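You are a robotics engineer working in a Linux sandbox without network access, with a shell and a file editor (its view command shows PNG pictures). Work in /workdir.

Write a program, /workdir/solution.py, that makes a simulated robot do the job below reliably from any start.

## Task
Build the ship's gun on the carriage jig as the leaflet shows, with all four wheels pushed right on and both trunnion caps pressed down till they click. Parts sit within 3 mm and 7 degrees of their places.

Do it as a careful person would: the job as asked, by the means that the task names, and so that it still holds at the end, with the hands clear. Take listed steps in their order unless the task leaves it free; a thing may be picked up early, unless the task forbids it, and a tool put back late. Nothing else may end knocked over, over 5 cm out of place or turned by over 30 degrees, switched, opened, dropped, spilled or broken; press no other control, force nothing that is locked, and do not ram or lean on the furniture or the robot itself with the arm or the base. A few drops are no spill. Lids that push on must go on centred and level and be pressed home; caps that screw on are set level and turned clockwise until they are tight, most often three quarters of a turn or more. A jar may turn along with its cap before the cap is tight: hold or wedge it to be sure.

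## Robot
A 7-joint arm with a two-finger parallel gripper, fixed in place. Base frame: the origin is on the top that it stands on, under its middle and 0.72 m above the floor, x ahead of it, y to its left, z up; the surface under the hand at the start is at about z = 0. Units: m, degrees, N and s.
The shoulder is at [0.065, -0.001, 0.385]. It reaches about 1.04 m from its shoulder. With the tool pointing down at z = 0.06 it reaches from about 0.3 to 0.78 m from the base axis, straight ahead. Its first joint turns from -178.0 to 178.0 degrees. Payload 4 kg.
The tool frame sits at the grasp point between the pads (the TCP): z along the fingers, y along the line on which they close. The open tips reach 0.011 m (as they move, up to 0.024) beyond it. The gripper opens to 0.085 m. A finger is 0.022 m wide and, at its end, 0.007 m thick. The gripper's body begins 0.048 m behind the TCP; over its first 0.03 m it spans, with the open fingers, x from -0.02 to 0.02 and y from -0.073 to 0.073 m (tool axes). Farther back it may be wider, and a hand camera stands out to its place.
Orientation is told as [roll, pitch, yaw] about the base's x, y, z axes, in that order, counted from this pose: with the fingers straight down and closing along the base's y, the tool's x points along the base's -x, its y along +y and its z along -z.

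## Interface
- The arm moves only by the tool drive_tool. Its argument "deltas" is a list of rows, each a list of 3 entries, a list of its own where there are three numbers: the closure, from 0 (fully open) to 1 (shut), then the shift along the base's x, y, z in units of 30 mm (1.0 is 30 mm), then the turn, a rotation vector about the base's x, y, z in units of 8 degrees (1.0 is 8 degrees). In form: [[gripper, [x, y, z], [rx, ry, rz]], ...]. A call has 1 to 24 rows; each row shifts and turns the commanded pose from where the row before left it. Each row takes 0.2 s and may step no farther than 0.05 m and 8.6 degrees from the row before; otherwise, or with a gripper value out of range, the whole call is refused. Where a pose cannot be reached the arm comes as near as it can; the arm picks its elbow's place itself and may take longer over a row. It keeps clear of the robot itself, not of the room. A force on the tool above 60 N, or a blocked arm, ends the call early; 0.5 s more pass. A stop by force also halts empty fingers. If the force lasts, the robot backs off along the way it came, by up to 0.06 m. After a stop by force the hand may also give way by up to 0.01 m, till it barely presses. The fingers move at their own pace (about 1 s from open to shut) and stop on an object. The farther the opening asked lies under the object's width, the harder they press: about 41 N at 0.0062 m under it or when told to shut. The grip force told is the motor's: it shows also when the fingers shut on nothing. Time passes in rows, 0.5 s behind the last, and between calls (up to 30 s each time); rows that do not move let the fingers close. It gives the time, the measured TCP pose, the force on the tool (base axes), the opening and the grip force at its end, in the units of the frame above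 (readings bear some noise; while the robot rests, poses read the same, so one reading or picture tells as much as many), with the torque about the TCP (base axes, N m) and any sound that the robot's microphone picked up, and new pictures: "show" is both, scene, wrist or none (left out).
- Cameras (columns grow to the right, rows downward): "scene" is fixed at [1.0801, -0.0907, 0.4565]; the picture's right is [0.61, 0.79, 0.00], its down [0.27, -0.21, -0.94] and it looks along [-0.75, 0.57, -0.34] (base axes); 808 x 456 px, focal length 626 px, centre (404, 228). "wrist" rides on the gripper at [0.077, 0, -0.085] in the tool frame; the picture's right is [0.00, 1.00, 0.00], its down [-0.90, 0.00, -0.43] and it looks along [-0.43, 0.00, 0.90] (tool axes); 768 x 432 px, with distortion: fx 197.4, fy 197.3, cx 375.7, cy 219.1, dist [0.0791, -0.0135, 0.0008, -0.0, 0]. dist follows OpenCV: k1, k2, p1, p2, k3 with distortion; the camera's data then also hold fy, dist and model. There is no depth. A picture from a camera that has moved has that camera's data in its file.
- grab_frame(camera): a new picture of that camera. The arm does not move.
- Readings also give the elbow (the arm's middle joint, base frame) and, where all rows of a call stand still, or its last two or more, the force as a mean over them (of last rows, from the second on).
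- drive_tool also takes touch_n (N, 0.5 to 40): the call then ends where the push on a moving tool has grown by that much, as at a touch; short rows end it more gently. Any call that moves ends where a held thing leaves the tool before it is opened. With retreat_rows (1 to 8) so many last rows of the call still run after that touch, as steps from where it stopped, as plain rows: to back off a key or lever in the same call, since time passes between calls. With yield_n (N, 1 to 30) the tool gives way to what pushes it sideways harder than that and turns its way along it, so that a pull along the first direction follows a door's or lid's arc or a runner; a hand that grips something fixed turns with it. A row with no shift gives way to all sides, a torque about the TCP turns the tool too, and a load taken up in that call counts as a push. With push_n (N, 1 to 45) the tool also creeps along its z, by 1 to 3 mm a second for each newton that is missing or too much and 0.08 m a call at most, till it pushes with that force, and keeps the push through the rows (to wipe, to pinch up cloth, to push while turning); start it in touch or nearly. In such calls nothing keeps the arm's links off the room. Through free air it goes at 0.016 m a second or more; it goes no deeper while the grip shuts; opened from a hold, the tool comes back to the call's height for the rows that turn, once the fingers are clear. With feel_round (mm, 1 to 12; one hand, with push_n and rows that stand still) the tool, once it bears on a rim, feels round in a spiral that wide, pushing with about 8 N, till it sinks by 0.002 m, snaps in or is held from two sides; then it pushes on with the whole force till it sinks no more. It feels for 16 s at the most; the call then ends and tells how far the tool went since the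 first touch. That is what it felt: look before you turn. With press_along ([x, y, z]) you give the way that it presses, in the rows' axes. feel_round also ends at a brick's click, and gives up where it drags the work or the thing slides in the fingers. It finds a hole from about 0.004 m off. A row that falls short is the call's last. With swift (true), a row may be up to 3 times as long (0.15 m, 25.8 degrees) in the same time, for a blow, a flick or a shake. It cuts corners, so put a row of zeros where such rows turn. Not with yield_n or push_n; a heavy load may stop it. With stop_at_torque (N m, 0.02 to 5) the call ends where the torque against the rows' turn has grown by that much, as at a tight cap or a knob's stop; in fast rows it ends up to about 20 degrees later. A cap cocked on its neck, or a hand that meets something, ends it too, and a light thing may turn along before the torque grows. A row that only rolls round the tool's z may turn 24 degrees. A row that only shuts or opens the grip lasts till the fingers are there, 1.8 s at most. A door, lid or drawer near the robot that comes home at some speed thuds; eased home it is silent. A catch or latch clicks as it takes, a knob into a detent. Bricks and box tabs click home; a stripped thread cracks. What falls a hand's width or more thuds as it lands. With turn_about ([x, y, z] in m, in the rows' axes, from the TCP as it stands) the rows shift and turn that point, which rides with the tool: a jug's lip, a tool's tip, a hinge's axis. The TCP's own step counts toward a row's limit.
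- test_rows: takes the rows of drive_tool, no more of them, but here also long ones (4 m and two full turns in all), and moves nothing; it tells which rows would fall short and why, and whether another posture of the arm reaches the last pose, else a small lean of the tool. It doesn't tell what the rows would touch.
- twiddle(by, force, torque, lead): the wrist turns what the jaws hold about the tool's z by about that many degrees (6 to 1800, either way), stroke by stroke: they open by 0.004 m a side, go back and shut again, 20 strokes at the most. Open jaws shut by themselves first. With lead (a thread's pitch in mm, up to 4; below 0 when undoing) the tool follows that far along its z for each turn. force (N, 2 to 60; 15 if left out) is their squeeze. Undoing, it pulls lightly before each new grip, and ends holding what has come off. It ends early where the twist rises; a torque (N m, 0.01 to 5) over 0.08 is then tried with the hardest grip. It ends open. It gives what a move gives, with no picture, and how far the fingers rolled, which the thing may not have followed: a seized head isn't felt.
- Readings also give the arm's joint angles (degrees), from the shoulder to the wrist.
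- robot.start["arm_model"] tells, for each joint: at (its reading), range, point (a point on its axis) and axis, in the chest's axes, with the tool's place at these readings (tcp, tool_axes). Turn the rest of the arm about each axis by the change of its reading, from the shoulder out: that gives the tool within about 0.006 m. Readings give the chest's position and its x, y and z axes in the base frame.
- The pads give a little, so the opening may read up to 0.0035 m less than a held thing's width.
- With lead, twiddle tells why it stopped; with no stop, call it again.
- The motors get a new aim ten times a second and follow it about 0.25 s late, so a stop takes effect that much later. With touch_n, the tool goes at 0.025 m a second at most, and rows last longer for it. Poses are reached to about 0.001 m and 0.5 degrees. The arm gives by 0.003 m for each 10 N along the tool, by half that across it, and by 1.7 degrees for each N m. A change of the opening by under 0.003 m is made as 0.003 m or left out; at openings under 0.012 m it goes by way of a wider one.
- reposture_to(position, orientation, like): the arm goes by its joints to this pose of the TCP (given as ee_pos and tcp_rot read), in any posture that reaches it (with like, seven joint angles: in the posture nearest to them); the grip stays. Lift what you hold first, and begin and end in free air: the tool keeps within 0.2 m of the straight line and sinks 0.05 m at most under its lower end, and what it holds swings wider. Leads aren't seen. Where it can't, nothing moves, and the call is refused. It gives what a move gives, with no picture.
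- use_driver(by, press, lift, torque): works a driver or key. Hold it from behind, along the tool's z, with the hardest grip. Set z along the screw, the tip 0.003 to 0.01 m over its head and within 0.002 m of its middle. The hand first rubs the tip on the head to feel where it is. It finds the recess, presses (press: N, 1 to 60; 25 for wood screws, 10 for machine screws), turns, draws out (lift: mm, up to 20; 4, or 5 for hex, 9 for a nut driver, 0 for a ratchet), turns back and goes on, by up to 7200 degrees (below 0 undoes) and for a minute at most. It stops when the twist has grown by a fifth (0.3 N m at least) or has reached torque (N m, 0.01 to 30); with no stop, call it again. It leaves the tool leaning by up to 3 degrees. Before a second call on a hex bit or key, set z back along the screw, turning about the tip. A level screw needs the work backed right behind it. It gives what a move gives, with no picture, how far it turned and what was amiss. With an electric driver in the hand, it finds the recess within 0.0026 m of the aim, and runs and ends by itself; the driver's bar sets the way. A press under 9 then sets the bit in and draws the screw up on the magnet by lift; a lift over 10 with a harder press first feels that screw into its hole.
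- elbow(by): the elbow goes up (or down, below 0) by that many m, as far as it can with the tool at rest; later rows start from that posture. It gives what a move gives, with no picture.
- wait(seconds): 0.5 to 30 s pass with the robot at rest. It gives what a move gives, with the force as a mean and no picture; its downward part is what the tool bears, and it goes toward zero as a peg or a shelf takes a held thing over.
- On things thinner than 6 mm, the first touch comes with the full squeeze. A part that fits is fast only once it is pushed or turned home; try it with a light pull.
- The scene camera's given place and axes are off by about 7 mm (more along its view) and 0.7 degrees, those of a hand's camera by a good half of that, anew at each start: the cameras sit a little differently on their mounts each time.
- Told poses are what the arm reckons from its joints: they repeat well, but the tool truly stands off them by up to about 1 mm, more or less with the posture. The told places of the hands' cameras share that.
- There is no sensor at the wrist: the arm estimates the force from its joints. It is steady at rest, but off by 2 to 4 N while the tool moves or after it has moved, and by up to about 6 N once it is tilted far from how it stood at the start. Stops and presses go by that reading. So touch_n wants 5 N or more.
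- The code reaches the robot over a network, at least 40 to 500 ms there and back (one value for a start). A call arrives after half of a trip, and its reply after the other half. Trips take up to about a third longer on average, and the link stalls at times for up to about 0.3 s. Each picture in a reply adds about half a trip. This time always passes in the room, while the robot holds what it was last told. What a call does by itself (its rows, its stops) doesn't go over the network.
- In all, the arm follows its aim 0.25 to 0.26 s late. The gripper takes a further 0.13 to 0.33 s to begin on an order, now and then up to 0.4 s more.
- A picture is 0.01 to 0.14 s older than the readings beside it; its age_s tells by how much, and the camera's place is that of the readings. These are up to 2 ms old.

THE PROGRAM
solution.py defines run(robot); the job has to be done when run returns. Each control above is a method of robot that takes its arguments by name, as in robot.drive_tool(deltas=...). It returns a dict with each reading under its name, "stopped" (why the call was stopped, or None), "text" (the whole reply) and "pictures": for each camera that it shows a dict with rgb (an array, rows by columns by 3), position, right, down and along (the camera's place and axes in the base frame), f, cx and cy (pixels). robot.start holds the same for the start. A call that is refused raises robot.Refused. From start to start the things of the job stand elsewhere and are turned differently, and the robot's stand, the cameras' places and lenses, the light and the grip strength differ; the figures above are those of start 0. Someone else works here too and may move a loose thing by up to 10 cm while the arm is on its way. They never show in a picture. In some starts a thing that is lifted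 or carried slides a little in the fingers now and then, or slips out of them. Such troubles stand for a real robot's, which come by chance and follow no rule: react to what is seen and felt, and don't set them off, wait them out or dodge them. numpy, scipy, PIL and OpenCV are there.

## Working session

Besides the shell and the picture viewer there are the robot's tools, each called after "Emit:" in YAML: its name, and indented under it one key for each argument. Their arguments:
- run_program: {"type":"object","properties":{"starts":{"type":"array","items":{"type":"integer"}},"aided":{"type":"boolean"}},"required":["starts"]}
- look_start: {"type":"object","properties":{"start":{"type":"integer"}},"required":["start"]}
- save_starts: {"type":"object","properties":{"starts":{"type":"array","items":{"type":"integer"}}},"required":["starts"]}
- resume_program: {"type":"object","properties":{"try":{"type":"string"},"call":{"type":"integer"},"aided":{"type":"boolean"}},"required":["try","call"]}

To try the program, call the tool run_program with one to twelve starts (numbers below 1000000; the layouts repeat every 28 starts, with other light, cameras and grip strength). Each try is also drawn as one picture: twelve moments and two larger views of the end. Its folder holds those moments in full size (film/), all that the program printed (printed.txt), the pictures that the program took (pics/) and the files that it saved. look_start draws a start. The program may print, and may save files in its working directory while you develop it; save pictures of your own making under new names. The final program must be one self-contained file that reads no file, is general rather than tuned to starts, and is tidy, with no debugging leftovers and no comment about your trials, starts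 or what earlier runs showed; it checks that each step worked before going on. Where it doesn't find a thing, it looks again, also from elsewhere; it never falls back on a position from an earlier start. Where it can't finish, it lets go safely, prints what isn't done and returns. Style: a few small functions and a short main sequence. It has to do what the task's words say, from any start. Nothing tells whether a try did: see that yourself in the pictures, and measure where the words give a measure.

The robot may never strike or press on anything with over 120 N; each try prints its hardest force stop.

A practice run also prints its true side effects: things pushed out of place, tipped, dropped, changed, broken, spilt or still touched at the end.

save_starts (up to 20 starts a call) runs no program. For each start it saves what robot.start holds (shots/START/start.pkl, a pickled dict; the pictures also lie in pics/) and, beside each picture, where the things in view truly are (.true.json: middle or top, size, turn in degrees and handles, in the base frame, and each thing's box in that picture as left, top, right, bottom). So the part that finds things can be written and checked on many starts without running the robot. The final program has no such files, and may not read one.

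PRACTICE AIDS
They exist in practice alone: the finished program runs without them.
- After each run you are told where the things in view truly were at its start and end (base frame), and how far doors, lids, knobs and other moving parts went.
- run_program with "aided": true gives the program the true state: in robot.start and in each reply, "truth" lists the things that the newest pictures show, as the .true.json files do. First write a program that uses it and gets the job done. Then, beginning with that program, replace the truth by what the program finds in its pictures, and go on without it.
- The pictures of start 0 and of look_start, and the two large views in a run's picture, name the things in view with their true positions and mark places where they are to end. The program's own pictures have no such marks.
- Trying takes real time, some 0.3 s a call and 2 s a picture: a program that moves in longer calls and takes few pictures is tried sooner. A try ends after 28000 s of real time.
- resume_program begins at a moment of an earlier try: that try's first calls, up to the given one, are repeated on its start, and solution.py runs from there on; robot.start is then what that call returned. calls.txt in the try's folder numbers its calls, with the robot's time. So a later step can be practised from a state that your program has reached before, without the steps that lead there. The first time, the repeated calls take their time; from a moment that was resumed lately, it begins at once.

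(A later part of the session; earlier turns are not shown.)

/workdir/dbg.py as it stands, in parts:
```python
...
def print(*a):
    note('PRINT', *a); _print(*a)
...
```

Emit:
run_program:
  starts: [210,211,212,213,214,215,216,217,218]

```text
start 210: the program ran to its end; ended at 661 s after 460 calls; force stops 0; side effects: none; picture: runs/041_start210/film.png
truly, at the start (base frame, m): axletree middle [0.299, 0.062, 0.016], turned 166.0 degrees; carriage cheek middle [0.18, 0.184, 0.036], turned 90.0 degrees; axletree middle [0.385, 0.085, 0.019], turned -15.0 degrees; carriage cheek middle [0.235, 0.184, 0.036], turned 90.0 degrees; carriage wheel middle [0.33, 0.54, 0.024], turned 90.0 degrees; carriage wheel middle [0.33, 0.602, 0.024], turned 90.0 degrees; carriage wheel middle [0.385, 0.54, 0.024], turned 90.0 degrees; carriage wheel middle [0.404, 0.618, 0.024], turned -108.0 degrees; quoin middle [0.461, 0.273, 0.019], turned -2.0 degrees; gun barrel middle [0.21, 0.623, 0.028], turned 90.0 degrees; trunnion cap middle [0.33, 0.675, 0.021], turned 90.0 degrees; trunnion cap middle [0.385, 0.675, 0.021], turned 90.0 degrees; gun carriage leaflet middle [-0.028, 0.469, 0.133], turned 89.0 degrees; carriage jig middle [0.255, 0.4, 0.027], turned 90.0 degrees; gun carriage board middle [0.29, 0.4, 0.014], turned 90.0 degrees
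truly, at the end (base frame, m): axletree middle [0.255, 0.356, 0.044], turned 90.0 degrees; carriage cheek middle [0.275, 0.399, 0.071], turned 90.0 degrees; axletree middle [0.255, 0.444, 0.044], turned -90.0 degrees; carriage cheek middle [0.235, 0.399, 0.071], turned 90.0 degrees; carriage wheel middle [0.29, 0.444, 0.043], turned 90.0 degrees; carriage wheel middle [0.29, 0.356, 0.044], turned 90.0 degrees; carriage wheel middle [0.22, 0.444, 0.043], turned 90.0 degrees; carriage wheel middle [0.22, 0.356, 0.043], turned -90.0 degrees; quoin middle [0.256, 0.352, 0.06], turned 90.0 degrees; gun barrel middle [0.255, 0.43, 0.087], turned 90.0 degrees; trunnion cap middle [0.236, 0.436, 0.096], turned 90.0 degrees; trunnion cap middle [0.275, 0.436, 0.096], turned -90.0 degrees; carriage jig middle [0.255, 0.4, 0.027], turned 90.0 degrees; gun carriage board middle [0.29, 0.4, 0.014], turned 90.0 degrees; gun carriage leaflet middle [-0.028, 0.469, 0.133], turned 89.0 degrees
The gun is built.

start 211: the program ran to its end; ended at 709 s after 454 calls; force stops 0; side effects: none; picture: runs/041_start211/film.png
truly, at the start (base frame, m): axletree middle [0.754, -0.274, 0.017], turned 19.0 degrees; carriage cheek middle [0.598, -0.273, 0.036], turned 135.0 degrees; axletree middle [0.624, -0.002, 0.019], turned 15.0 degrees; carriage cheek middle [0.637, -0.234, 0.036], turned 135.0 degrees; carriage wheel middle [0.453, 0.085, 0.024], turned 135.0 degrees; carriage wheel middle [0.409, 0.129, 0.024], turned 135.0 degrees; carriage wheel middle [0.569, 0.16, 0.015], turned 144.0 degrees; carriage wheel middle [0.445, 0.238, 0.024], turned 9.0 degrees; quoin middle [0.742, -0.053, 0.021], turned 55.0 degrees; gun barrel middle [0.366,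 0.005, 0.025], turned -151.0 degrees; trunnion cap middle [0.357, 0.18, 0.021], turned 135.0 degrees; trunnion cap middle [0.396, 0.219, 0.021], turned 135.0 degrees; gun carriage leaflet middle [0.299, -0.282, 0.133], turned 124.0 degrees; carriage jig middle [0.499, -0.067, 0.027], turned 135.0 degrees; gun carriage board middle [0.523, -0.042, 0.014], turned 135.0 degrees
truly, at the end (base frame, m): axletree middle [0.53, -0.098, 0.044], turned 135.0 degrees; carriage cheek middle [0.486, -0.082, 0.071], turned 135.0 degrees; axletree middle [0.468, -0.036, 0.044], turned 135.0 degrees; carriage cheek middle [0.514, -0.054, 0.071], turned 135.0 degrees; carriage wheel middle [0.505, -0.123, 0.043], turned -45.0 degrees; carriage wheel middle [0.555, -0.073, 0.043], turned 135.0 degrees; carriage wheel middle [0.443, -0.061, 0.043], turned -45.0 degrees; carriage wheel middle [0.493, -0.011, 0.043], turned 135.0 degrees; quoin middle [0.534, -0.101, 0.06], turned 135.0 degrees; gun barrel middle [0.478, -0.047, 0.087], turned 135.0 degrees; trunnion cap middle [0.488, -0.028, 0.096], turned 134.0 degrees; trunnion cap middle [0.459, -0.056, 0.096], turned 135.0 degrees; carriage jig middle [0.499, -0.067, 0.027], turned 135.0 degrees; gun carriage board middle [0.523, -0.042, 0.014], turned 135.0 degrees; gun carriage leaflet middle [0.299, -0.282, 0.133], turned 124.0 degrees
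The gun is built.

start 212: the program ran to its end; ended at 823 s after 585 calls; force stops 0; side effects: none; picture: runs/041_start212/film.png
truly, at the start (base frame, m): axletree middle [0.332, 0.386, 0.019], turned -7.0 degrees; carriage cheek middle [0.18, 0.184, 0.036], turned 90.0 degrees; axletree middle [0.393, 0.066, 0.017], turned 15.0 degrees; carriage cheek middle [0.235, 0.184, 0.036], turned 90.0 degrees; carriage wheel middle [0.286, 0.566, 0.024], turned -7.0 degrees; carriage wheel middle [0.287, 0.66, 0.024], turned 170.0 degrees; carriage wheel middle [0.425, 0.564, 0.024], turned -54.0 degrees; carriage wheel middle [0.385, 0.602, 0.024], turned 90.0 degrees; quoin middle [0.39, 0.299, 0.021], turned -27.0 degrees; gun barrel middle [0.21, 0.623, 0.028], turned 90.0 degrees; trunnion cap middle [0.33, 0.675, 0.021], turned 90.0 degrees; trunnion cap middle [0.385, 0.675, 0.021], turned 90.0 degrees; carriage jig middle [0.255, 0.4, 0.027], turned 90.0 degrees; gun carriage leaflet middle [-0.028, 0.464, 0.133], turned 101.0 degrees; gun carriage board middle [0.29, 0.4, 0.014], turned 90.0 degrees
truly, at the end (base frame, m): axletree middle [0.255, 0.444, 0.044], turned -90.0 degrees; carriage cheek middle [0.276, 0.399, 0.071], turned 90.0 degrees; axletree middle [0.255, 0.356, 0.044], turned -90.0 degrees; carriage cheek middle [0.235, 0.399, 0.071], turned 90.0 degrees; carriage wheel middle [0.29, 0.444, 0.043], turned -90.0 degrees; carriage wheel middle [0.22, 0.444, 0.043], turned 90.0 degrees; carriage wheel middle [0.22, 0.356, 0.043], turned 90.0 degrees; carriage wheel middle [0.29, 0.356, 0.044], turned -90.0 degrees; quoin middle [0.255, 0.351, 0.06], turned 90.0 degrees; gun barrel middle [0.256, 0.43, 0.087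], turned 90.0 degrees; trunnion cap middle [0.235, 0.436, 0.096], turned 89.0 degrees; trunnion cap middle [0.276, 0.436, 0.096], turned -90.0 degrees; carriage jig middle [0.255, 0.4, 0.027], turned 90.0 degrees; gun carriage board middle [0.29, 0.4, 0.014], turned 90.0 degrees; gun carriage leaflet middle [-0.028, 0.464, 0.133], turned 101.0 degrees
the trunnion cap slipped out of the fingers
the fingers missed the trunnion cap
The gun is built.

start 213: the program ran to its end; ended at 687 s after 472 calls; force stops 0; side effects: none; picture: runs/041_start213/film.png
truly, at the start (base frame, m): axletree middle [0.344, 0.582, 0.019], turned 6.0 degrees; carriage cheek middle [0.616, 0.33, 0.036], turned 180.0 degrees; axletree middle [0.493, 0.598, 0.019], turned 91.0 degrees; carriage cheek middle [0.616, 0.385, 0.036], turned 180.0 degrees; carriage wheel middle [0.26, 0.48, 0.024], turned -180.0 degrees; carriage wheel middle [0.198, 0.48, 0.024], turned -180.0 degrees; carriage wheel middle [0.247, 0.558, 0.024], turned -97.0 degrees; carriage wheel middle [0.167, 0.567, 0.024], turned 68.0 degrees; quoin middle [0.693, 0.426, 0.021], turned 157.0 degrees; gun barrel middle [0.142, 0.335, 0.022], turned -86.0 degrees; trunnion cap middle [0.125, 0.48, 0.021], turned 180.0 degrees; trunnion cap middle [0.125, 0.535, 0.021], turned 180.0 degrees; carriage jig middle [0.4, 0.405, 0.027], turned 180.0 degrees; gun carriage board middle [0.4, 0.44, 0.014], turned 180.0 degrees; gun carriage leaflet middle [0.429, 0.117, 0.133], turned 175.0 degrees
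truly, at the end (base frame, m): axletree middle [0.356, 0.405, 0.044], turned 0.0 degrees; carriage cheek middle [0.402, 0.426, 0.071], turned -180.0 degrees; axletree middle [0.444, 0.405, 0.044], turned 180.0 degrees; carriage cheek middle [0.402, 0.385, 0.071], turned 180.0 degrees; carriage wheel middle [0.445, 0.44, 0.043], turned 180.0 degrees; carriage wheel middle [0.356, 0.37, 0.043], turned 180.0 degrees; carriage wheel middle [0.444, 0.37, 0.043], turned 180.0 degrees; carriage wheel middle [0.356, 0.441, 0.043], turned 0.0 degrees; quoin middle [0.45, 0.406, 0.06], turned 180.0 degrees; gun barrel middle [0.371, 0.406, 0.087], turned 180.0 degrees; trunnion cap middle [0.365, 0.426, 0.096], turned 179.0 degrees; trunnion cap middle [0.365, 0.385, 0.096], turned 180.0 degrees; carriage jig middle [0.4, 0.405, 0.027], turned 180.0 degrees; gun carriage board middle [0.4, 0.44, 0.014], turned 180.0 degrees; gun carriage leaflet middle [0.429, 0.117, 0.133], turned 175.0 degrees
The gun is built.

start 214: the program ran to its end; ended at 869 s after 543 calls; force stops 0; side effects: none; picture: runs/041_start214/film.png
truly, at the start (base frame, m): axletree middle [0.112, -0.234, 0.019], turned 11.0 degrees; carriage cheek middle [0.234, -0.13, 0.036], turned 0.0 degrees; axletree middle [0.191, -0.3, 0.019], turned -105.0 degrees; carriage cheek middle [0.234, -0.185, 0.036], turned 0.0 degrees; carriage wheel middle [0.598, -0.235, 0.024], turned -30.0 degrees; carriage wheel middle [0.652, -0.28, 0.024], turned 0.0 degrees; carriage wheel middle [0.59, -0.335, 0.024], turned 0.0 degrees; carriage wheel middle [0.652, -0.335, 0.024], turned 0.0 degrees; quoin middle [0.346, -0.231, 0.021], turned 97.0 degrees; gun barrel middle [0.662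, -0.16, 0.023], turned -174.0 degrees; trunnion cap middle [0.725, -0.281, 0.021], turned 0.0 degrees; trunnion cap middle [0.725, -0.336, 0.021], turned 0.0 degrees; gun carriage leaflet middle [0.543, 0.071, 0.133], turned 8.0 degrees; carriage jig middle [0.45, -0.205, 0.027], turned 0.0 degrees; gun carriage board middle [0.45, -0.24, 0.014], turned 0.0 degrees
truly, at the end (base frame, m): axletree middle [0.406, -0.205, 0.044], turned 0.0 degrees; carriage cheek middle [0.449, -0.225, 0.071], turned 0.0 degrees; axletree middle [0.494, -0.205, 0.044], turned 180.0 degrees; carriage cheek middle [0.449, -0.185, 0.071], turned 0.0 degrees; carriage wheel middle [0.494, -0.24, 0.044], turned 0.0 degrees; carriage wheel middle [0.406, -0.17, 0.043], turned 180.0 degrees; carriage wheel middle [0.406, -0.24, 0.044], turned 0.0 degrees; carriage wheel middle [0.494, -0.17, 0.044], turned 0.0 degrees; quoin middle [0.4, -0.206, 0.06], turned 0.0 degrees; gun barrel middle [0.48, -0.205, 0.087], turned 0.0 degrees; trunnion cap middle [0.486, -0.185, 0.096], turned 0.0 degrees; trunnion cap middle [0.486, -0.225, 0.096], turned -180.0 degrees; carriage jig middle [0.45, -0.205, 0.027], turned 0.0 degrees; gun carriage board middle [0.45, -0.24, 0.014], turned 0.0 degrees; gun carriage leaflet middle [0.543, 0.071, 0.133], turned 8.0 degrees
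the wheel slipped out of the fingers
The gun is built.

start 215: the program ran to its end; ended at 759 s after 520 calls; force stops 0; side effects: none; picture: runs/041_start215/film.png
truly, at the start (base frame, m): axletree middle [0.489, 0.532, 0.019], turned 21.0 degrees; carriage cheek middle [0.23, 0.184, 0.036], turned 90.0 degrees; axletree middle [0.433, 0.162, 0.019], turned 73.0 degrees; carriage cheek middle [0.285, 0.184, 0.036], turned 90.0 degrees; carriage wheel middle [0.38, 0.54, 0.024], turned 90.0 degrees; carriage wheel middle [0.336, 0.626, 0.024], turned -129.0 degrees; carriage wheel middle [0.435, 0.54, 0.024], turned 90.0 degrees; carriage wheel middle [0.471, 0.629, 0.024], turned 129.0 degrees; quoin middle [0.39, 0.036, 0.011], turned -171.0 degrees; gun barrel middle [0.26, 0.623, 0.028], turned 90.0 degrees; trunnion cap middle [0.38, 0.675, 0.021], turned 90.0 degrees; trunnion cap middle [0.435, 0.675, 0.021], turned 90.0 degrees; gun carriage leaflet middle [0.047, 0.465, 0.133], turned 87.0 degrees; carriage jig middle [0.305, 0.4, 0.027], turned 90.0 degrees; gun carriage board middle [0.34, 0.4, 0.014], turned 90.0 degrees
truly, at the end (base frame, m): axletree middle [0.305, 0.356, 0.044], turned -90.0 degrees; carriage cheek middle [0.326, 0.399, 0.071], turned 90.0 degrees; axletree middle [0.305, 0.444, 0.044], turned 90.0 degrees; carriage cheek middle [0.285, 0.399, 0.071], turned 90.0 degrees; carriage wheel middle [0.27, 0.356, 0.044], turned -90.0 degrees; carriage wheel middle [0.34, 0.444, 0.043], turned -90.0 degrees; carriage wheel middle [0.34, 0.356, 0.044], turned 90.0 degrees; carriage wheel middle [0.27, 0.444, 0.043], turned 90.0 degrees; quoin middle [0.305, 0.351, 0.06], turned 90.0 degrees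; gun barrel middle [0.304, 0.429, 0.087], turned 90.0 degrees; trunnion cap middle [0.285, 0.436, 0.096], turned -90.0 degrees; trunnion cap middle [0.326, 0.436, 0.096], turned -90.0 degrees; carriage jig middle [0.305, 0.4, 0.027], turned 90.0 degrees; gun carriage board middle [0.34, 0.4, 0.014], turned 90.0 degrees; gun carriage leaflet middle [0.047, 0.465, 0.133], turned 87.0 degrees
The gun is built.

start 216: the program ran to its end; ended at 746 s after 506 calls; force stops 0; side effects: none; picture: runs/041_start216/film.png
truly, at the start (base frame, m): axletree middle [0.307, 0.118, 0.019], turned -83.0 degrees; carriage cheek middle [0.18, 0.184, 0.036], turned 90.0 degrees; axletree middle [0.474, 0.35, 0.007], turned -6.0 degrees; carriage cheek middle [0.235, 0.184, 0.036], turned 90.0 degrees; carriage wheel middle [0.276, 0.565, 0.024], turned 17.0 degrees; carriage wheel middle [0.289, 0.644, 0.024], turned -109.0 degrees; carriage wheel middle [0.439, 0.568, 0.024], turned 61.0 degrees; carriage wheel middle [0.431, 0.637, 0.024], turned -49.0 degrees; quoin middle [0.361, 0.37, 0.021], turned -64.0 degrees; gun barrel middle [0.21, 0.624, 0.028], turned 90.0 degrees; trunnion cap middle [0.33, 0.675, 0.021], turned 90.0 degrees; trunnion cap middle [0.385, 0.675, 0.021], turned 90.0 degrees; gun carriage leaflet middle [-0.044, 0.437, 0.133], turned 93.0 degrees; carriage jig middle [0.255, 0.4, 0.027], turned 90.0 degrees; gun carriage board middle [0.29, 0.4, 0.014], turned 90.0 degrees
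truly, at the end (base frame, m): axletree middle [0.255, 0.444, 0.044], turned -90.0 degrees; carriage cheek middle [0.275, 0.399, 0.071], turned 90.0 degrees; axletree middle [0.255, 0.356, 0.044], turned 90.0 degrees; carriage cheek middle [0.235, 0.399, 0.071], turned 90.0 degrees; carriage wheel middle [0.22, 0.444, 0.043], turned -90.0 degrees; carriage wheel middle [0.29, 0.444, 0.043], turned -90.0 degrees; carriage wheel middle [0.291, 0.356, 0.044], turned 90.0 degrees; carriage wheel middle [0.22, 0.356, 0.043], turned -90.0 degrees; quoin middle [0.256, 0.35, 0.06], turned 90.0 degrees; gun barrel middle [0.255, 0.43, 0.087], turned 90.0 degrees; trunnion cap middle [0.235, 0.436, 0.096], turned 90.0 degrees; trunnion cap middle [0.276, 0.436, 0.096], turned -90.0 degrees; carriage jig middle [0.255, 0.4, 0.027], turned 90.0 degrees; gun carriage board middle [0.29, 0.4, 0.014], turned 90.0 degrees; gun carriage leaflet middle [-0.044, 0.437, 0.133], turned 93.0 degrees
The gun is built.

start 217: the program ran to its end; ended at 877 s after 566 calls; force stops 0; side effects: none; picture: runs/041_start217/film.png
truly, at the start (base frame, m): axletree middle [0.419, 0.405, 0.015], turned 141.0 degrees; carriage cheek middle [0.13, 0.234, 0.036], turned 90.0 degrees; axletree middle [0.259, 0.273, 0.019], turned -152.0 degrees; carriage cheek middle [0.185, 0.234, 0.036], turned 90.0 degrees; carriage wheel middle [0.28, 0.59, 0.024], turned 90.0 degrees; carriage wheel middle [0.227, 0.679, 0.024], turned -156.0 degrees; carriage wheel middle [0.335, 0.59, 0.024], turned 90.0 degrees; carriage wheel middle [0.335, 0.652, 0.024], turned 90.0 degrees; quoin middle [0.352, 0.157, 0.021], turned -86.0 degrees; gun barrel middle [0.092, 0.536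, 0.022], turned 98.0 degrees; trunnion cap middle [0.28, 0.725, 0.021], turned 90.0 degrees; trunnion cap middle [0.335, 0.725, 0.021], turned 90.0 degrees; carriage jig middle [0.205, 0.45, 0.027], turned 90.0 degrees; gun carriage board middle [0.24, 0.45, 0.014], turned 90.0 degrees; gun carriage leaflet middle [-0.091, 0.456, 0.133], turned 97.0 degrees
truly, at the end (base frame, m): axletree middle [0.205, 0.406, 0.044], turned 90.0 degrees; carriage cheek middle [0.225, 0.449, 0.071], turned 90.0 degrees; axletree middle [0.205, 0.494, 0.044], turned 90.0 degrees; carriage cheek middle [0.185, 0.449, 0.071], turned 90.0 degrees; carriage wheel middle [0.24, 0.406, 0.044], turned -90.0 degrees; carriage wheel middle [0.17, 0.494, 0.043], turned 90.0 degrees; carriage wheel middle [0.24, 0.494, 0.043], turned -90.0 degrees; carriage wheel middle [0.17, 0.406, 0.043], turned 90.0 degrees; quoin middle [0.205, 0.4, 0.06], turned 90.0 degrees; gun barrel middle [0.206, 0.48, 0.087], turned 90.0 degrees; trunnion cap middle [0.185, 0.486, 0.096], turned 90.0 degrees; trunnion cap middle [0.225, 0.486, 0.096], turned -90.0 degrees; carriage jig middle [0.205, 0.45, 0.027], turned 90.0 degrees; gun carriage board middle [0.24, 0.45, 0.014], turned 90.0 degrees; gun carriage leaflet middle [-0.091, 0.456, 0.133], turned 97.0 degrees
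the cheek slipped out of the fingers
The gun is built.

start 218: the program ran to its end; ended at 783 s after 551 calls; force stops 0; side effects: none; picture: runs/041_start218/film.png
truly, at the start (base frame, m): axletree middle [0.335, 0.178, 0.019], turned 15.0 degrees; carriage cheek middle [0.23, 0.184, 0.036], turned 90.0 degrees; axletree middle [0.424, 0.446, 0.019], turned -16.0 degrees; carriage cheek middle [0.285, 0.184, 0.036], turned 90.0 degrees; carriage wheel middle [0.38, 0.54, 0.024], turned 90.0 degrees; carriage wheel middle [0.337, 0.66, 0.024], turned -18.0 degrees; carriage wheel middle [0.435, 0.54, 0.024], turned 90.0 degrees; carriage wheel middle [0.435, 0.602, 0.024], turned 90.0 degrees; quoin middle [0.461, 0.148, 0.021], turned -177.0 degrees; gun barrel middle [0.209, 0.65, 0.022], turned 74.0 degrees; trunnion cap middle [0.38, 0.675, 0.021], turned 90.0 degrees; trunnion cap middle [0.435, 0.675, 0.021], turned 90.0 degrees; gun carriage leaflet middle [0.04, 0.435, 0.133], turned 91.0 degrees; carriage jig middle [0.305, 0.4, 0.027], turned 90.0 degrees; gun carriage board middle [0.34, 0.4, 0.014], turned 90.0 degrees
truly, at the end (base frame, m): axletree middle [0.306, 0.445, 0.044], turned 90.0 degrees; carriage cheek middle [0.326, 0.4, 0.071], turned 90.0 degrees; axletree middle [0.306, 0.357, 0.044], turned -90.0 degrees; carriage cheek middle [0.286, 0.4, 0.071], turned 90.0 degrees; carriage wheel middle [0.341, 0.445, 0.043], turned 90.0 degrees; carriage wheel middle [0.271, 0.445, 0.043], turned -90.0 degrees; carriage wheel middle [0.341, 0.357, 0.043], turned 90.0 degrees; carriage wheel middle [0.271, 0.357, 0.043], turned 90.0 degrees; quoin middle [0.305, 0.352, 0.06], turned 90.0 degrees; gun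 barrel middle [0.306, 0.43, 0.087], turned 90.0 degrees; trunnion cap middle [0.286, 0.437, 0.096], turned -90.0 degrees; trunnion cap middle [0.326, 0.437, 0.096], turned -90.0 degrees; carriage jig middle [0.305, 0.4, 0.027], turned 90.0 degrees; gun carriage board middle [0.34, 0.4, 0.014], turned 90.0 degrees; gun carriage leaflet middle [0.04, 0.435, 0.133], turned 91.0 degrees
The gun is built.
```

```bash
cd /workdir && cmp solution.py old/final_040.py && echo same && wc -l solution.py && grep -n "note(\|open(\|truth\|pickle" solution.py | head; python3 -c "import ast;ast.parse(open('solution.py').read());print('ok')"
```

```text
same
2133 solution.py
ok
```

Emit:
run_program:
  starts: [219,220,221,222,223,224,225,226,227]

```text
start 219: the program ran to its end; ended at 743 s after 529 calls; force stops 0; side effects: none; picture: runs/042_start219/film.png
truly, at the start (base frame, m): axletree middle [0.413, 0.507, 0.015], turned -165.0 degrees; carriage cheek middle [0.13, 0.234, 0.036], turned 90.0 degrees; axletree middle [0.421, 0.282, 0.007], turned -2.0 degrees; carriage cheek middle [0.185, 0.234, 0.036], turned 90.0 degrees; carriage wheel middle [0.28, 0.59, 0.024], turned 90.0 degrees; carriage wheel middle [0.237, 0.66, 0.024], turned -118.0 degrees; carriage wheel middle [0.335, 0.59, 0.024], turned 90.0 degrees; carriage wheel middle [0.379, 0.68, 0.024], turned 159.0 degrees; quoin middle [0.235, 0.314, 0.021], turned -34.0 degrees; gun barrel middle [0.16, 0.673, 0.028], turned 90.0 degrees; trunnion cap middle [0.28, 0.725, 0.021], turned 90.0 degrees; trunnion cap middle [0.335, 0.725, 0.021], turned 90.0 degrees; gun carriage leaflet middle [-0.077, 0.502, 0.133], turned 99.0 degrees; carriage jig middle [0.205, 0.45,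 0.027], turned 90.0 degrees; gun carriage board middle [0.24, 0.45, 0.014], turned 90.0 degrees
truly, at the end (base frame, m): axletree middle [0.205, 0.494, 0.044], turned 90.0 degrees; carriage cheek middle [0.225, 0.449, 0.071], turned 90.0 degrees; axletree middle [0.205, 0.406, 0.044], turned 90.0 degrees; carriage cheek middle [0.185, 0.45, 0.071], turned 90.0 degrees; carriage wheel middle [0.24, 0.406, 0.044], turned 90.0 degrees; carriage wheel middle [0.24, 0.494, 0.044], turned -90.0 degrees; carriage wheel middle [0.17, 0.406, 0.043], turned -90.0 degrees; carriage wheel middle [0.17, 0.494, 0.044], turned 90.0 degrees; quoin middle [0.205, 0.4, 0.06], turned 90.0 degrees; gun barrel middle [0.205, 0.48, 0.087], turned 90.0 degrees; trunnion cap middle [0.225, 0.486, 0.096], turned -90.0 degrees; trunnion cap middle [0.185, 0.487, 0.096], turned 90.0 degrees; carriage jig middle [0.205, 0.45, 0.027], turned 90.0 degrees; gun carriage board middle [0.24, 0.45, 0.014], turned 90.0 degrees; gun carriage leaflet middle [-0.077, 0.502, 0.133], turned 99.0 degrees
The gun is built.

start 220: the program ran to its end; ended at 776 s after 528 calls; force stops 0; side effects: none; picture: runs/042_start220/film.png
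truly, at the start (base frame, m): axletree middle [0.478, 0.083, 0.019], turned -96.0 degrees; carriage cheek middle [0.23, 0.184, 0.036], turned 90.0 degrees; axletree middle [0.329, -0.013, 0.01], turned -77.0 degrees; carriage cheek middle [0.285, 0.184, 0.036], turned 90.0 degrees; carriage wheel middle [0.38, 0.54, 0.024], turned 90.0 degrees; carriage wheel middle [0.38, 0.602, 0.024], turned 90.0 degrees; carriage wheel middle [0.435, 0.54, 0.024], turned 90.0 degrees; carriage wheel middle [0.47, 0.61, 0.024], turned -85.0 degrees; quoin middle [0.337, 0.135, 0.021], turned -107.0 degrees; gun barrel middle [0.26, 0.623, 0.028], turned 90.0 degrees; trunnion cap middle [0.38, 0.675, 0.021], turned 90.0 degrees; trunnion cap middle [0.435, 0.675, 0.021], turned 90.0 degrees; gun carriage leaflet middle [0.08, 0.356, 0.138], turned 97.0 degrees; carriage jig middle [0.305, 0.4, 0.027], turned 90.0 degrees; gun carriage board middle [0.34, 0.4, 0.014], turned 90.0 degrees
truly, at the end (base frame, m): axletree middle [0.305, 0.444, 0.044], turned -90.0 degrees; carriage cheek middle [0.326, 0.399, 0.071], turned 90.0 degrees; axletree middle [0.305, 0.356, 0.044], turned -90.0 degrees; carriage cheek middle [0.285, 0.399, 0.071], turned 90.0 degrees; carriage wheel middle [0.34, 0.356, 0.043], turned 90.0 degrees; carriage wheel middle [0.27, 0.356, 0.043], turned 90.0 degrees; carriage wheel middle [0.27, 0.444, 0.043], turned 90.0 degrees; carriage wheel middle [0.34, 0.444, 0.043], turned 90.0 degrees; quoin middle [0.306, 0.351, 0.06], turned 90.0 degrees; gun barrel middle [0.305, 0.43, 0.087], turned 89.0 degrees; trunnion cap middle [0.285, 0.436, 0.096], turned -90.0 degrees; trunnion cap middle [0.326, 0.436, 0.096], turned -90.0 degrees; carriage jig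 middle [0.305, 0.4, 0.027], turned 90.0 degrees; gun carriage board middle [0.34, 0.4, 0.014], turned 90.0 degrees; gun carriage leaflet middle [0.08, 0.356, 0.138], turned 97.0 degrees
the axletree is not where it was
The gun is built.

start 221: the program ran to its end; ended at 705 s after 446 calls; force stops 0; side effects: none; picture: runs/042_start221/film.png
truly, at the start (base frame, m): axletree middle [0.579, 0.062, 0.019], turned 112.0 degrees; carriage cheek middle [0.257, 0.003, 0.036], turned 45.0 degrees; axletree middle [0.314, -0.095, 0.019], turned 131.0 degrees; carriage cheek middle [0.296, -0.036, 0.036], turned 45.0 degrees; carriage wheel middle [0.615, 0.148, 0.024], turned 45.0 degrees; carriage wheel middle [0.659, 0.192, 0.024], turned 45.0 degrees; carriage wheel middle [0.68, 0.094, 0.024], turned -69.0 degrees; carriage wheel middle [0.745, 0.132, 0.024], turned 59.0 degrees; quoin middle [0.577, -0.043, 0.021], turned -143.0 degrees; gun barrel middle [0.552, 0.251, 0.022], turned 162.0 degrees; trunnion cap middle [0.711, 0.244, 0.021], turned 45.0 degrees; trunnion cap middle [0.75, 0.205, 0.021], turned 45.0 degrees; gun carriage board middle [0.488, 0.078, 0.014], turned 45.0 degrees
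truly, at the end (base frame, m): axletree middle [0.494, 0.133, 0.044], turned 45.0 degrees; carriage cheek middle [0.476, 0.087, 0.071], turned 45.0 degrees; axletree middle [0.432, 0.071, 0.044], turned 44.0 degrees; carriage cheek middle [0.449, 0.116, 0.071], turned 45.0 degrees; carriage wheel middle [0.408, 0.096, 0.043], turned 44.0 degrees; carriage wheel middle [0.457, 0.046, 0.044], turned 44.0 degrees; carriage wheel middle [0.519, 0.108, 0.043], turned -135.0 degrees; carriage wheel middle [0.47, 0.158, 0.043], turned 45.0 degrees; quoin middle [0.428, 0.068, 0.06], turned 44.0 degrees; gun barrel middle [0.484, 0.124, 0.087], turned 44.0 degrees; trunnion cap middle [0.475, 0.142, 0.096], turned 44.0 degrees; trunnion cap middle [0.503, 0.113, 0.096], turned -135.0 degrees; carriage jig middle [0.463, 0.103, 0.027], turned 45.0 degrees; gun carriage board middle [0.488, 0.078, 0.014], turned 45.0 degrees; gun carriage leaflet middle [0.297, 0.33, 0.133], turned 53.0 degrees
The gun is built.

start 222: the program ran to its end; ended at 1030 s after 627 calls; force stops 0; side effects: none; picture: runs/042_start222/film.png
truly, at the start (base frame, m): axletree middle [0.431, 0.227, 0.019], turned -126.0 degrees; carriage cheek middle [0.23, 0.184, 0.036], turned 90.0 degrees; axletree middle [0.449, 0.419, 0.019], turned -100.0 degrees; carriage cheek middle [0.285, 0.184, 0.036], turned 90.0 degrees; carriage wheel middle [0.38, 0.54, 0.024], turned 90.0 degrees; carriage wheel middle [0.329, 0.657, 0.024], turned 40.0 degrees; carriage wheel middle [0.466, 0.547, 0.024], turned -47.0 degrees; carriage wheel middle [0.435, 0.602, 0.024], turned 90.0 degrees; quoin middle [0.332, 0.091, 0.021], turned -81.0 degrees; gun barrel middle [0.26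, 0.623, 0.028], turned 90.0 degrees; trunnion cap middle [0.38, 0.675, 0.021], turned 90.0 degrees; trunnion cap middle [0.435, 0.675, 0.021], turned 90.0 degrees; carriage jig middle [0.305, 0.4, 0.027], turned 90.0 degrees; gun carriage board middle [0.34, 0.4, 0.014], turned 90.0 degrees
truly, at the end (base frame, m): axletree middle [0.305, 0.356, 0.044], turned -90.0 degrees; carriage cheek middle [0.325, 0.399, 0.071], turned 90.0 degrees; axletree middle [0.305, 0.444, 0.044], turned -90.0 degrees; carriage cheek middle [0.285, 0.4, 0.071], turned 90.0 degrees; carriage wheel middle [0.34, 0.356, 0.044], turned 90.0 degrees; carriage wheel middle [0.34, 0.444, 0.043], turned 90.0 degrees; carriage wheel middle [0.27, 0.444, 0.043], turned -90.0 degrees; carriage wheel middle [0.27, 0.356, 0.043], turned 90.0 degrees; quoin middle [0.304, 0.351, 0.06], turned 90.0 degrees; gun barrel middle [0.305, 0.43, 0.087], turned 90.0 degrees; trunnion cap middle [0.285, 0.437, 0.096], turned -90.0 degrees; trunnion cap middle [0.325, 0.436, 0.096], turned -89.0 degrees; carriage jig middle [0.305, 0.4, 0.027], turned 90.0 degrees; gun carriage board middle [0.34, 0.4, 0.014], turned 90.0 degrees; gun carriage leaflet middle [0.015, 0.466, 0.133], turned 93.0 degrees
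the wheel slipped out of the fingers
the trunnion cap slipped out of the fingers
the trunnion cap slipped out of the fingers
The gun is built.

start 223: the program ran to its end; ended at 808 s after 539 calls; force stops 0; side effects: none; picture: runs/042_start223/film.png
truly, at the start (base frame, m): axletree middle [0.619, 0.511, 0.015], turned 30.0 degrees; carriage cheek middle [0.616, 0.23, 0.036], turned 180.0 degrees; axletree middle [0.465, 0.504, 0.016], turned 142.0 degrees; carriage cheek middle [0.616, 0.285, 0.036], turned 180.0 degrees; carriage wheel middle [0.26, 0.38, 0.024], turned 180.0 degrees; carriage wheel middle [0.175, 0.352, 0.024], turned -171.0 degrees; carriage wheel middle [0.239, 0.475, 0.024], turned 53.0 degrees; carriage wheel middle [0.176, 0.488, 0.024], turned 122.0 degrees; quoin middle [0.72, 0.409, 0.021], turned -87.0 degrees; gun barrel middle [0.214, 0.244, 0.022], turned 161.0 degrees; trunnion cap middle [0.125, 0.38, 0.021], turned 180.0 degrees; trunnion cap middle [0.125, 0.435, 0.021], turned -180.0 degrees; carriage jig middle [0.4, 0.305, 0.027], turned 180.0 degrees; gun carriage board middle [0.4, 0.34, 0.014], turned 180.0 degrees
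truly, at the end (base frame, m): axletree middle [0.444, 0.305, 0.044], turned 0.0 degrees; carriage cheek middle [0.402, 0.325, 0.071], turned -180.0 degrees; axletree middle [0.356, 0.305, 0.044], turned -180.0 degrees; carriage cheek middle [0.402, 0.285, 0.071], turned 180.0 degrees; carriage wheel middle [0.444, 0.34, 0.043], turned -180.0 degrees; carriage wheel middle [0.444, 0.27, 0.043], turned -180.0 degrees; carriage wheel middle [0.356, 0.27, 0.043], turned 0.0 degrees; carriage wheel middle [0.356, 0.34, 0.043], turned 0.0 degrees; quoin middle [0.449, 0.305, 0.06], turned -180.0 degrees; gun barrel middle [0.371, 0.306, 0.087], turned -180.0 degrees; trunnion cap middle [0.365, 0.325, 0.096], turned 179.0 degrees; trunnion cap middle [0.365, 0.285, 0.096], turned 180.0 degrees; carriage jig middle [0.4, 0.305, 0.027], turned 180.0 degrees; gun carriage board middle [0.4, 0.34, 0.014], turned 180.0 degrees; gun carriage leaflet middle [0.464, 0.042, 0.133], turned -180.0 degrees
the cheek slipped out of the fingers
The gun is built.

start 224: the program ran to its end; ended at 857 s after 502 calls; force stops 0; side effects: none; picture: runs/042_start224/film.png
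truly, at the start (base frame, m): axletree middle [0.356, 0.075, 0.019], turned -58.0 degrees; carriage cheek middle [0.28, 0.184, 0.036], turned 90.0 degrees; axletree middle [0.445, 0.237, 0.019], turned 39.0 degrees; carriage cheek middle [0.335, 0.184, 0.036], turned 90.0 degrees; carriage wheel middle [0.43, 0.54, 0.024], turned 90.0 degrees; carriage wheel middle [0.379, 0.625, 0.024], turned -86.0 degrees; carriage wheel middle [0.485, 0.54, 0.024], turned 90.0 degrees; carriage wheel middle [0.529, 0.627, 0.024], turned 49.0 degrees; quoin middle [0.474, 0.393, 0.021], turned -6.0 degrees; gun barrel middle [0.31, 0.623, 0.028], turned 90.0 degrees; trunnion cap middle [0.43, 0.675, 0.021], turned 90.0 degrees; trunnion cap middle [0.485, 0.675, 0.021], turned 90.0 degrees; carriage jig middle [0.355, 0.4, 0.027], turned 90.0 degrees; gun carriage board middle [0.39, 0.4, 0.014], turned 90.0 degrees; gun carriage leaflet middle [0.076, 0.475, 0.133], turned 99.0 degrees
truly, at the end (base frame, m): axletree middle [0.355, 0.356, 0.044], turned -90.0 degrees; carriage cheek middle [0.375, 0.399, 0.071], turned 90.0 degrees; axletree middle [0.356, 0.444, 0.044], turned 90.0 degrees; carriage cheek middle [0.335, 0.399, 0.071], turned 90.0 degrees; carriage wheel middle [0.391, 0.356, 0.043], turned 90.0 degrees; carriage wheel middle [0.391, 0.444, 0.043], turned 90.0 degrees; carriage wheel middle [0.32, 0.444, 0.043], turned 90.0 degrees; carriage wheel middle [0.32, 0.356, 0.043], turned -90.0 degrees; quoin middle [0.355, 0.35, 0.06], turned 90.0 degrees; gun barrel middle [0.355, 0.43, 0.087], turned 90.0 degrees; trunnion cap middle [0.335, 0.436, 0.096], turned -90.0 degrees; trunnion cap middle [0.376, 0.436, 0.096], turned 90.0 degrees; carriage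 jig middle [0.355, 0.4, 0.027], turned 90.0 degrees; gun carriage board middle [0.39, 0.4, 0.014], turned 90.0 degrees; gun carriage leaflet middle [0.076, 0.475, 0.133], turned 99.0 degrees
The gun is built.

start 225: the program ran to its end; ended at 675 s after 492 calls; force stops 0; side effects: none; picture: runs/042_start225/film.png
truly, at the start (base frame, m): axletree middle [0.391, 0.503, 0.019], turned -40.0 degrees; carriage cheek middle [0.18, 0.234, 0.036], turned 90.0 degrees; axletree middle [0.299, 0.277, 0.019], turned -155.0 degrees; carriage cheek middle [0.235, 0.234, 0.036], turned 90.0 degrees; carriage wheel middle [0.31, 0.613, 0.024], turned -84.0 degrees; carriage wheel middle [0.292, 0.709, 0.024], turned -24.0 degrees; carriage wheel middle [0.424, 0.615, 0.024], turned -64.0 degrees; carriage wheel middle [0.385, 0.652, 0.024], turned 90.0 degrees; quoin middle [0.402, 0.38, 0.021], turned 40.0 degrees; gun barrel middle [0.21, 0.673, 0.028], turned 90.0 degrees; trunnion cap middle [0.33, 0.725, 0.021], turned 90.0 degrees; trunnion cap middle [0.385, 0.725, 0.021], turned 90.0 degrees; carriage jig middle [0.255, 0.45, 0.027], turned 90.0 degrees; gun carriage board middle [0.29, 0.45, 0.014], turned 90.0 degrees; gun carriage leaflet middle [-0.033, 0.551, 0.133], turned 91.0 degrees
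truly, at the end (base frame, m): axletree middle [0.255, 0.406, 0.044], turned -90.0 degrees; carriage cheek middle [0.275, 0.449, 0.071], turned 90.0 degrees; axletree middle [0.255, 0.494, 0.044], turned 90.0 degrees; carriage cheek middle [0.235, 0.449, 0.071], turned 90.0 degrees; carriage wheel middle [0.29, 0.494, 0.044], turned 90.0 degrees; carriage wheel middle [0.22, 0.494, 0.044], turned -90.0 degrees; carriage wheel middle [0.22, 0.406, 0.044], turned -90.0 degrees; carriage wheel middle [0.29, 0.406, 0.044], turned -90.0 degrees; quoin middle [0.256, 0.401, 0.06], turned 90.0 degrees; gun barrel middle [0.255, 0.48, 0.087], turned 90.0 degrees; trunnion cap middle [0.235, 0.486, 0.096], turned 90.0 degrees; trunnion cap middle [0.275, 0.486, 0.096], turned -90.0 degrees; carriage jig middle [0.255, 0.45, 0.027], turned 90.0 degrees; gun carriage board middle [0.29, 0.45, 0.014], turned 90.0 degrees; gun carriage leaflet middle [-0.033, 0.551, 0.133], turned 91.0 degrees
The gun is built.

start 226: the program ran to its end; ended at 749 s after 546 calls; force stops 0; side effects: none; picture: runs/042_start226/film.png
truly, at the start (base frame, m): axletree middle [0.477, 0.535, 0.007], turned 17.0 degrees; carriage cheek middle [0.18, 0.234, 0.036], turned 90.0 degrees; axletree middle [0.424, 0.409, 0.019], turned -44.0 degrees; carriage cheek middle [0.235, 0.234, 0.036], turned 90.0 degrees; carriage wheel middle [0.33, 0.59, 0.024], turned 90.0 degrees; carriage wheel middle [0.293, 0.662, 0.024], turned 85.0 degrees; carriage wheel middle [0.385, 0.59, 0.024], turned 90.0 degrees; carriage wheel middle [0.441, 0.7, 0.024], turned -60.0 degrees; quoin middle [0.387, 0.174, 0.021], turned 67.0 degrees; gun barrel middle [0.21, 0.674, 0.028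], turned 90.0 degrees; trunnion cap middle [0.33, 0.725, 0.021], turned 90.0 degrees; trunnion cap middle [0.385, 0.725, 0.021], turned 90.0 degrees; carriage jig middle [0.255, 0.45, 0.027], turned 90.0 degrees; gun carriage board middle [0.29, 0.45, 0.014], turned 90.0 degrees; gun carriage leaflet middle [-0.027, 0.496, 0.133], turned 93.0 degrees
truly, at the end (base frame, m): axletree middle [0.255, 0.406, 0.044], turned -90.0 degrees; carriage cheek middle [0.275, 0.449, 0.071], turned 90.0 degrees; axletree middle [0.255, 0.494, 0.044], turned -90.0 degrees; carriage cheek middle [0.235, 0.449, 0.071], turned 90.0 degrees; carriage wheel middle [0.291, 0.406, 0.044], turned 90.0 degrees; carriage wheel middle [0.29, 0.494, 0.043], turned -90.0 degrees; carriage wheel middle [0.22, 0.494, 0.043], turned 90.0 degrees; carriage wheel middle [0.22, 0.406, 0.043], turned -90.0 degrees; quoin middle [0.255, 0.4, 0.06], turned 90.0 degrees; gun barrel middle [0.256, 0.48, 0.087], turned 90.0 degrees; trunnion cap middle [0.276, 0.486, 0.096], turned -89.0 degrees; trunnion cap middle [0.235, 0.486, 0.096], turned 89.0 degrees; carriage jig middle [0.255, 0.45, 0.027], turned 90.0 degrees; gun carriage board middle [0.29, 0.45, 0.014], turned 90.0 degrees; gun carriage leaflet middle [-0.027, 0.496, 0.133], turned 93.0 degrees
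The gun is built.

start 227: the program ran to its end; ended at 874 s after 596 calls; force stops 0; side effects: none; picture: runs/042_start227/film.png
truly, at the start (base frame, m): axletree middle [0.454, 0.089, 0.015], turned 178.0 degrees; carriage cheek middle [0.23, 0.234, 0.036], turned 90.0 degrees; axletree middle [0.425, 0.409, 0.019], turned 19.0 degrees; carriage cheek middle [0.285, 0.234, 0.036], turned 90.0 degrees; carriage wheel middle [0.38, 0.59, 0.024], turned 90.0 degrees; carriage wheel middle [0.38, 0.652, 0.024], turned 90.0 degrees; carriage wheel middle [0.435, 0.59, 0.024], turned 90.0 degrees; carriage wheel middle [0.482, 0.701, 0.024], turned 158.0 degrees; quoin middle [0.501, 0.216, 0.021], turned -99.0 degrees; gun barrel middle [0.26, 0.673, 0.028], turned 90.0 degrees; trunnion cap middle [0.38, 0.725, 0.021], turned 90.0 degrees; trunnion cap middle [0.435, 0.725, 0.021], turned 90.0 degrees; gun carriage leaflet middle [0.045, 0.453, 0.133], turned 88.0 degrees; carriage jig middle [0.305, 0.45, 0.027], turned 90.0 degrees; gun carriage board middle [0.34, 0.45, 0.014], turned 90.0 degrees
truly, at the end (base frame, m): axletree middle [0.305, 0.406, 0.044], turned -90.0 degrees; carriage cheek middle [0.325, 0.449, 0.071], turned 90.0 degrees; axletree middle [0.305, 0.494, 0.044], turned -90.0 degrees; carriage cheek middle [0.285, 0.449, 0.071], turned 90.0 degrees; carriage wheel middle [0.34, 0.406, 0.043], turned 90.0 degrees; carriage wheel middle [0.34, 0.494, 0.043], turned -90.0 degrees; carriage wheel middle [0.27, 0.494, 0.043], turned 90.0 degrees; carriage wheel middle [0.27, 0.406, 0.043], turned 90.0 degrees; quoin middle [0.305, 0.401, 0.06], turned 90.0 degrees; gun barrel middle [0.305, 0.48, 0.087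], turned 90.0 degrees; trunnion cap middle [0.325, 0.486, 0.096], turned -90.0 degrees; trunnion cap middle [0.285, 0.486, 0.096], turned -90.0 degrees; carriage jig middle [0.305, 0.45, 0.027], turned 90.0 degrees; gun carriage board middle [0.34, 0.45, 0.014], turned 90.0 degrees; gun carriage leaflet middle [0.045, 0.453, 0.133], turned 88.0 degrees
the trunnion cap slipped out of the fingers
the trunnion cap slipped out of the fingers
The gun is built.
```

```bash
cd /workdir && cmp solution.py old/final_040.py && echo same; ls runs/042_start222; for d in runs/040_* runs/041_* runs/042_*; do echo "$d: $(cat $d/printed.txt | tr '\n' '|')"; done
```

```text
same
calls.txt
film
film.png
pics
printed.txt
solution.py
runs/040_start200: The gun is built.|
runs/040_start201: The gun is built.|
runs/040_start202: The gun is built.|
runs/040_start203: The gun is built.|
runs/040_start204: The gun is built.|
runs/040_start205: The gun is built.|
runs/040_start206: The gun is built.|
runs/040_start207: the wheel slipped out of the fingers|The gun is built.|
runs/040_start208: the axletree is not where it was|The gun is built.|
runs/040_start209: The gun is built.|
runs/041_start210: The gun is built.|
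runs/041_start211: The gun is built.|
runs/041_start212: the trunnion cap slipped out of the fingers|the fingers missed the trunnion cap|The gun is built.|
runs/041_start213: The gun is built.|
runs/041_start214: the wheel slipped out of the fingers|The gun is built.|
runs/041_start215: The gun is built.|
runs/041_start216: The gun is built.|
runs/041_start217: the cheek slipped out of the fingers|The gun is built.|
runs/041_start218: The gun is built.|
runs/042_start219: The gun is built.|
runs/042_start220: the axletree is not where it was|The gun is built.|
runs/042_start221: The gun is built.|
runs/042_start222: the wheel slipped out of the fingers|the trunnion cap slipped out of the fingers|the trunnion cap slipped out of the fingers|The gun is built.|
runs/042_start223: the cheek slipped out of the fingers|The gun is built.|
runs/042_start224: The gun is built.|
runs/042_start225: The gun is built.|
runs/042_start226: The gun is built.|
runs/042_start227: the trunnion cap slipped out of the fingers|the trunnion cap slipped out of the fingers|The gun is built.|
```

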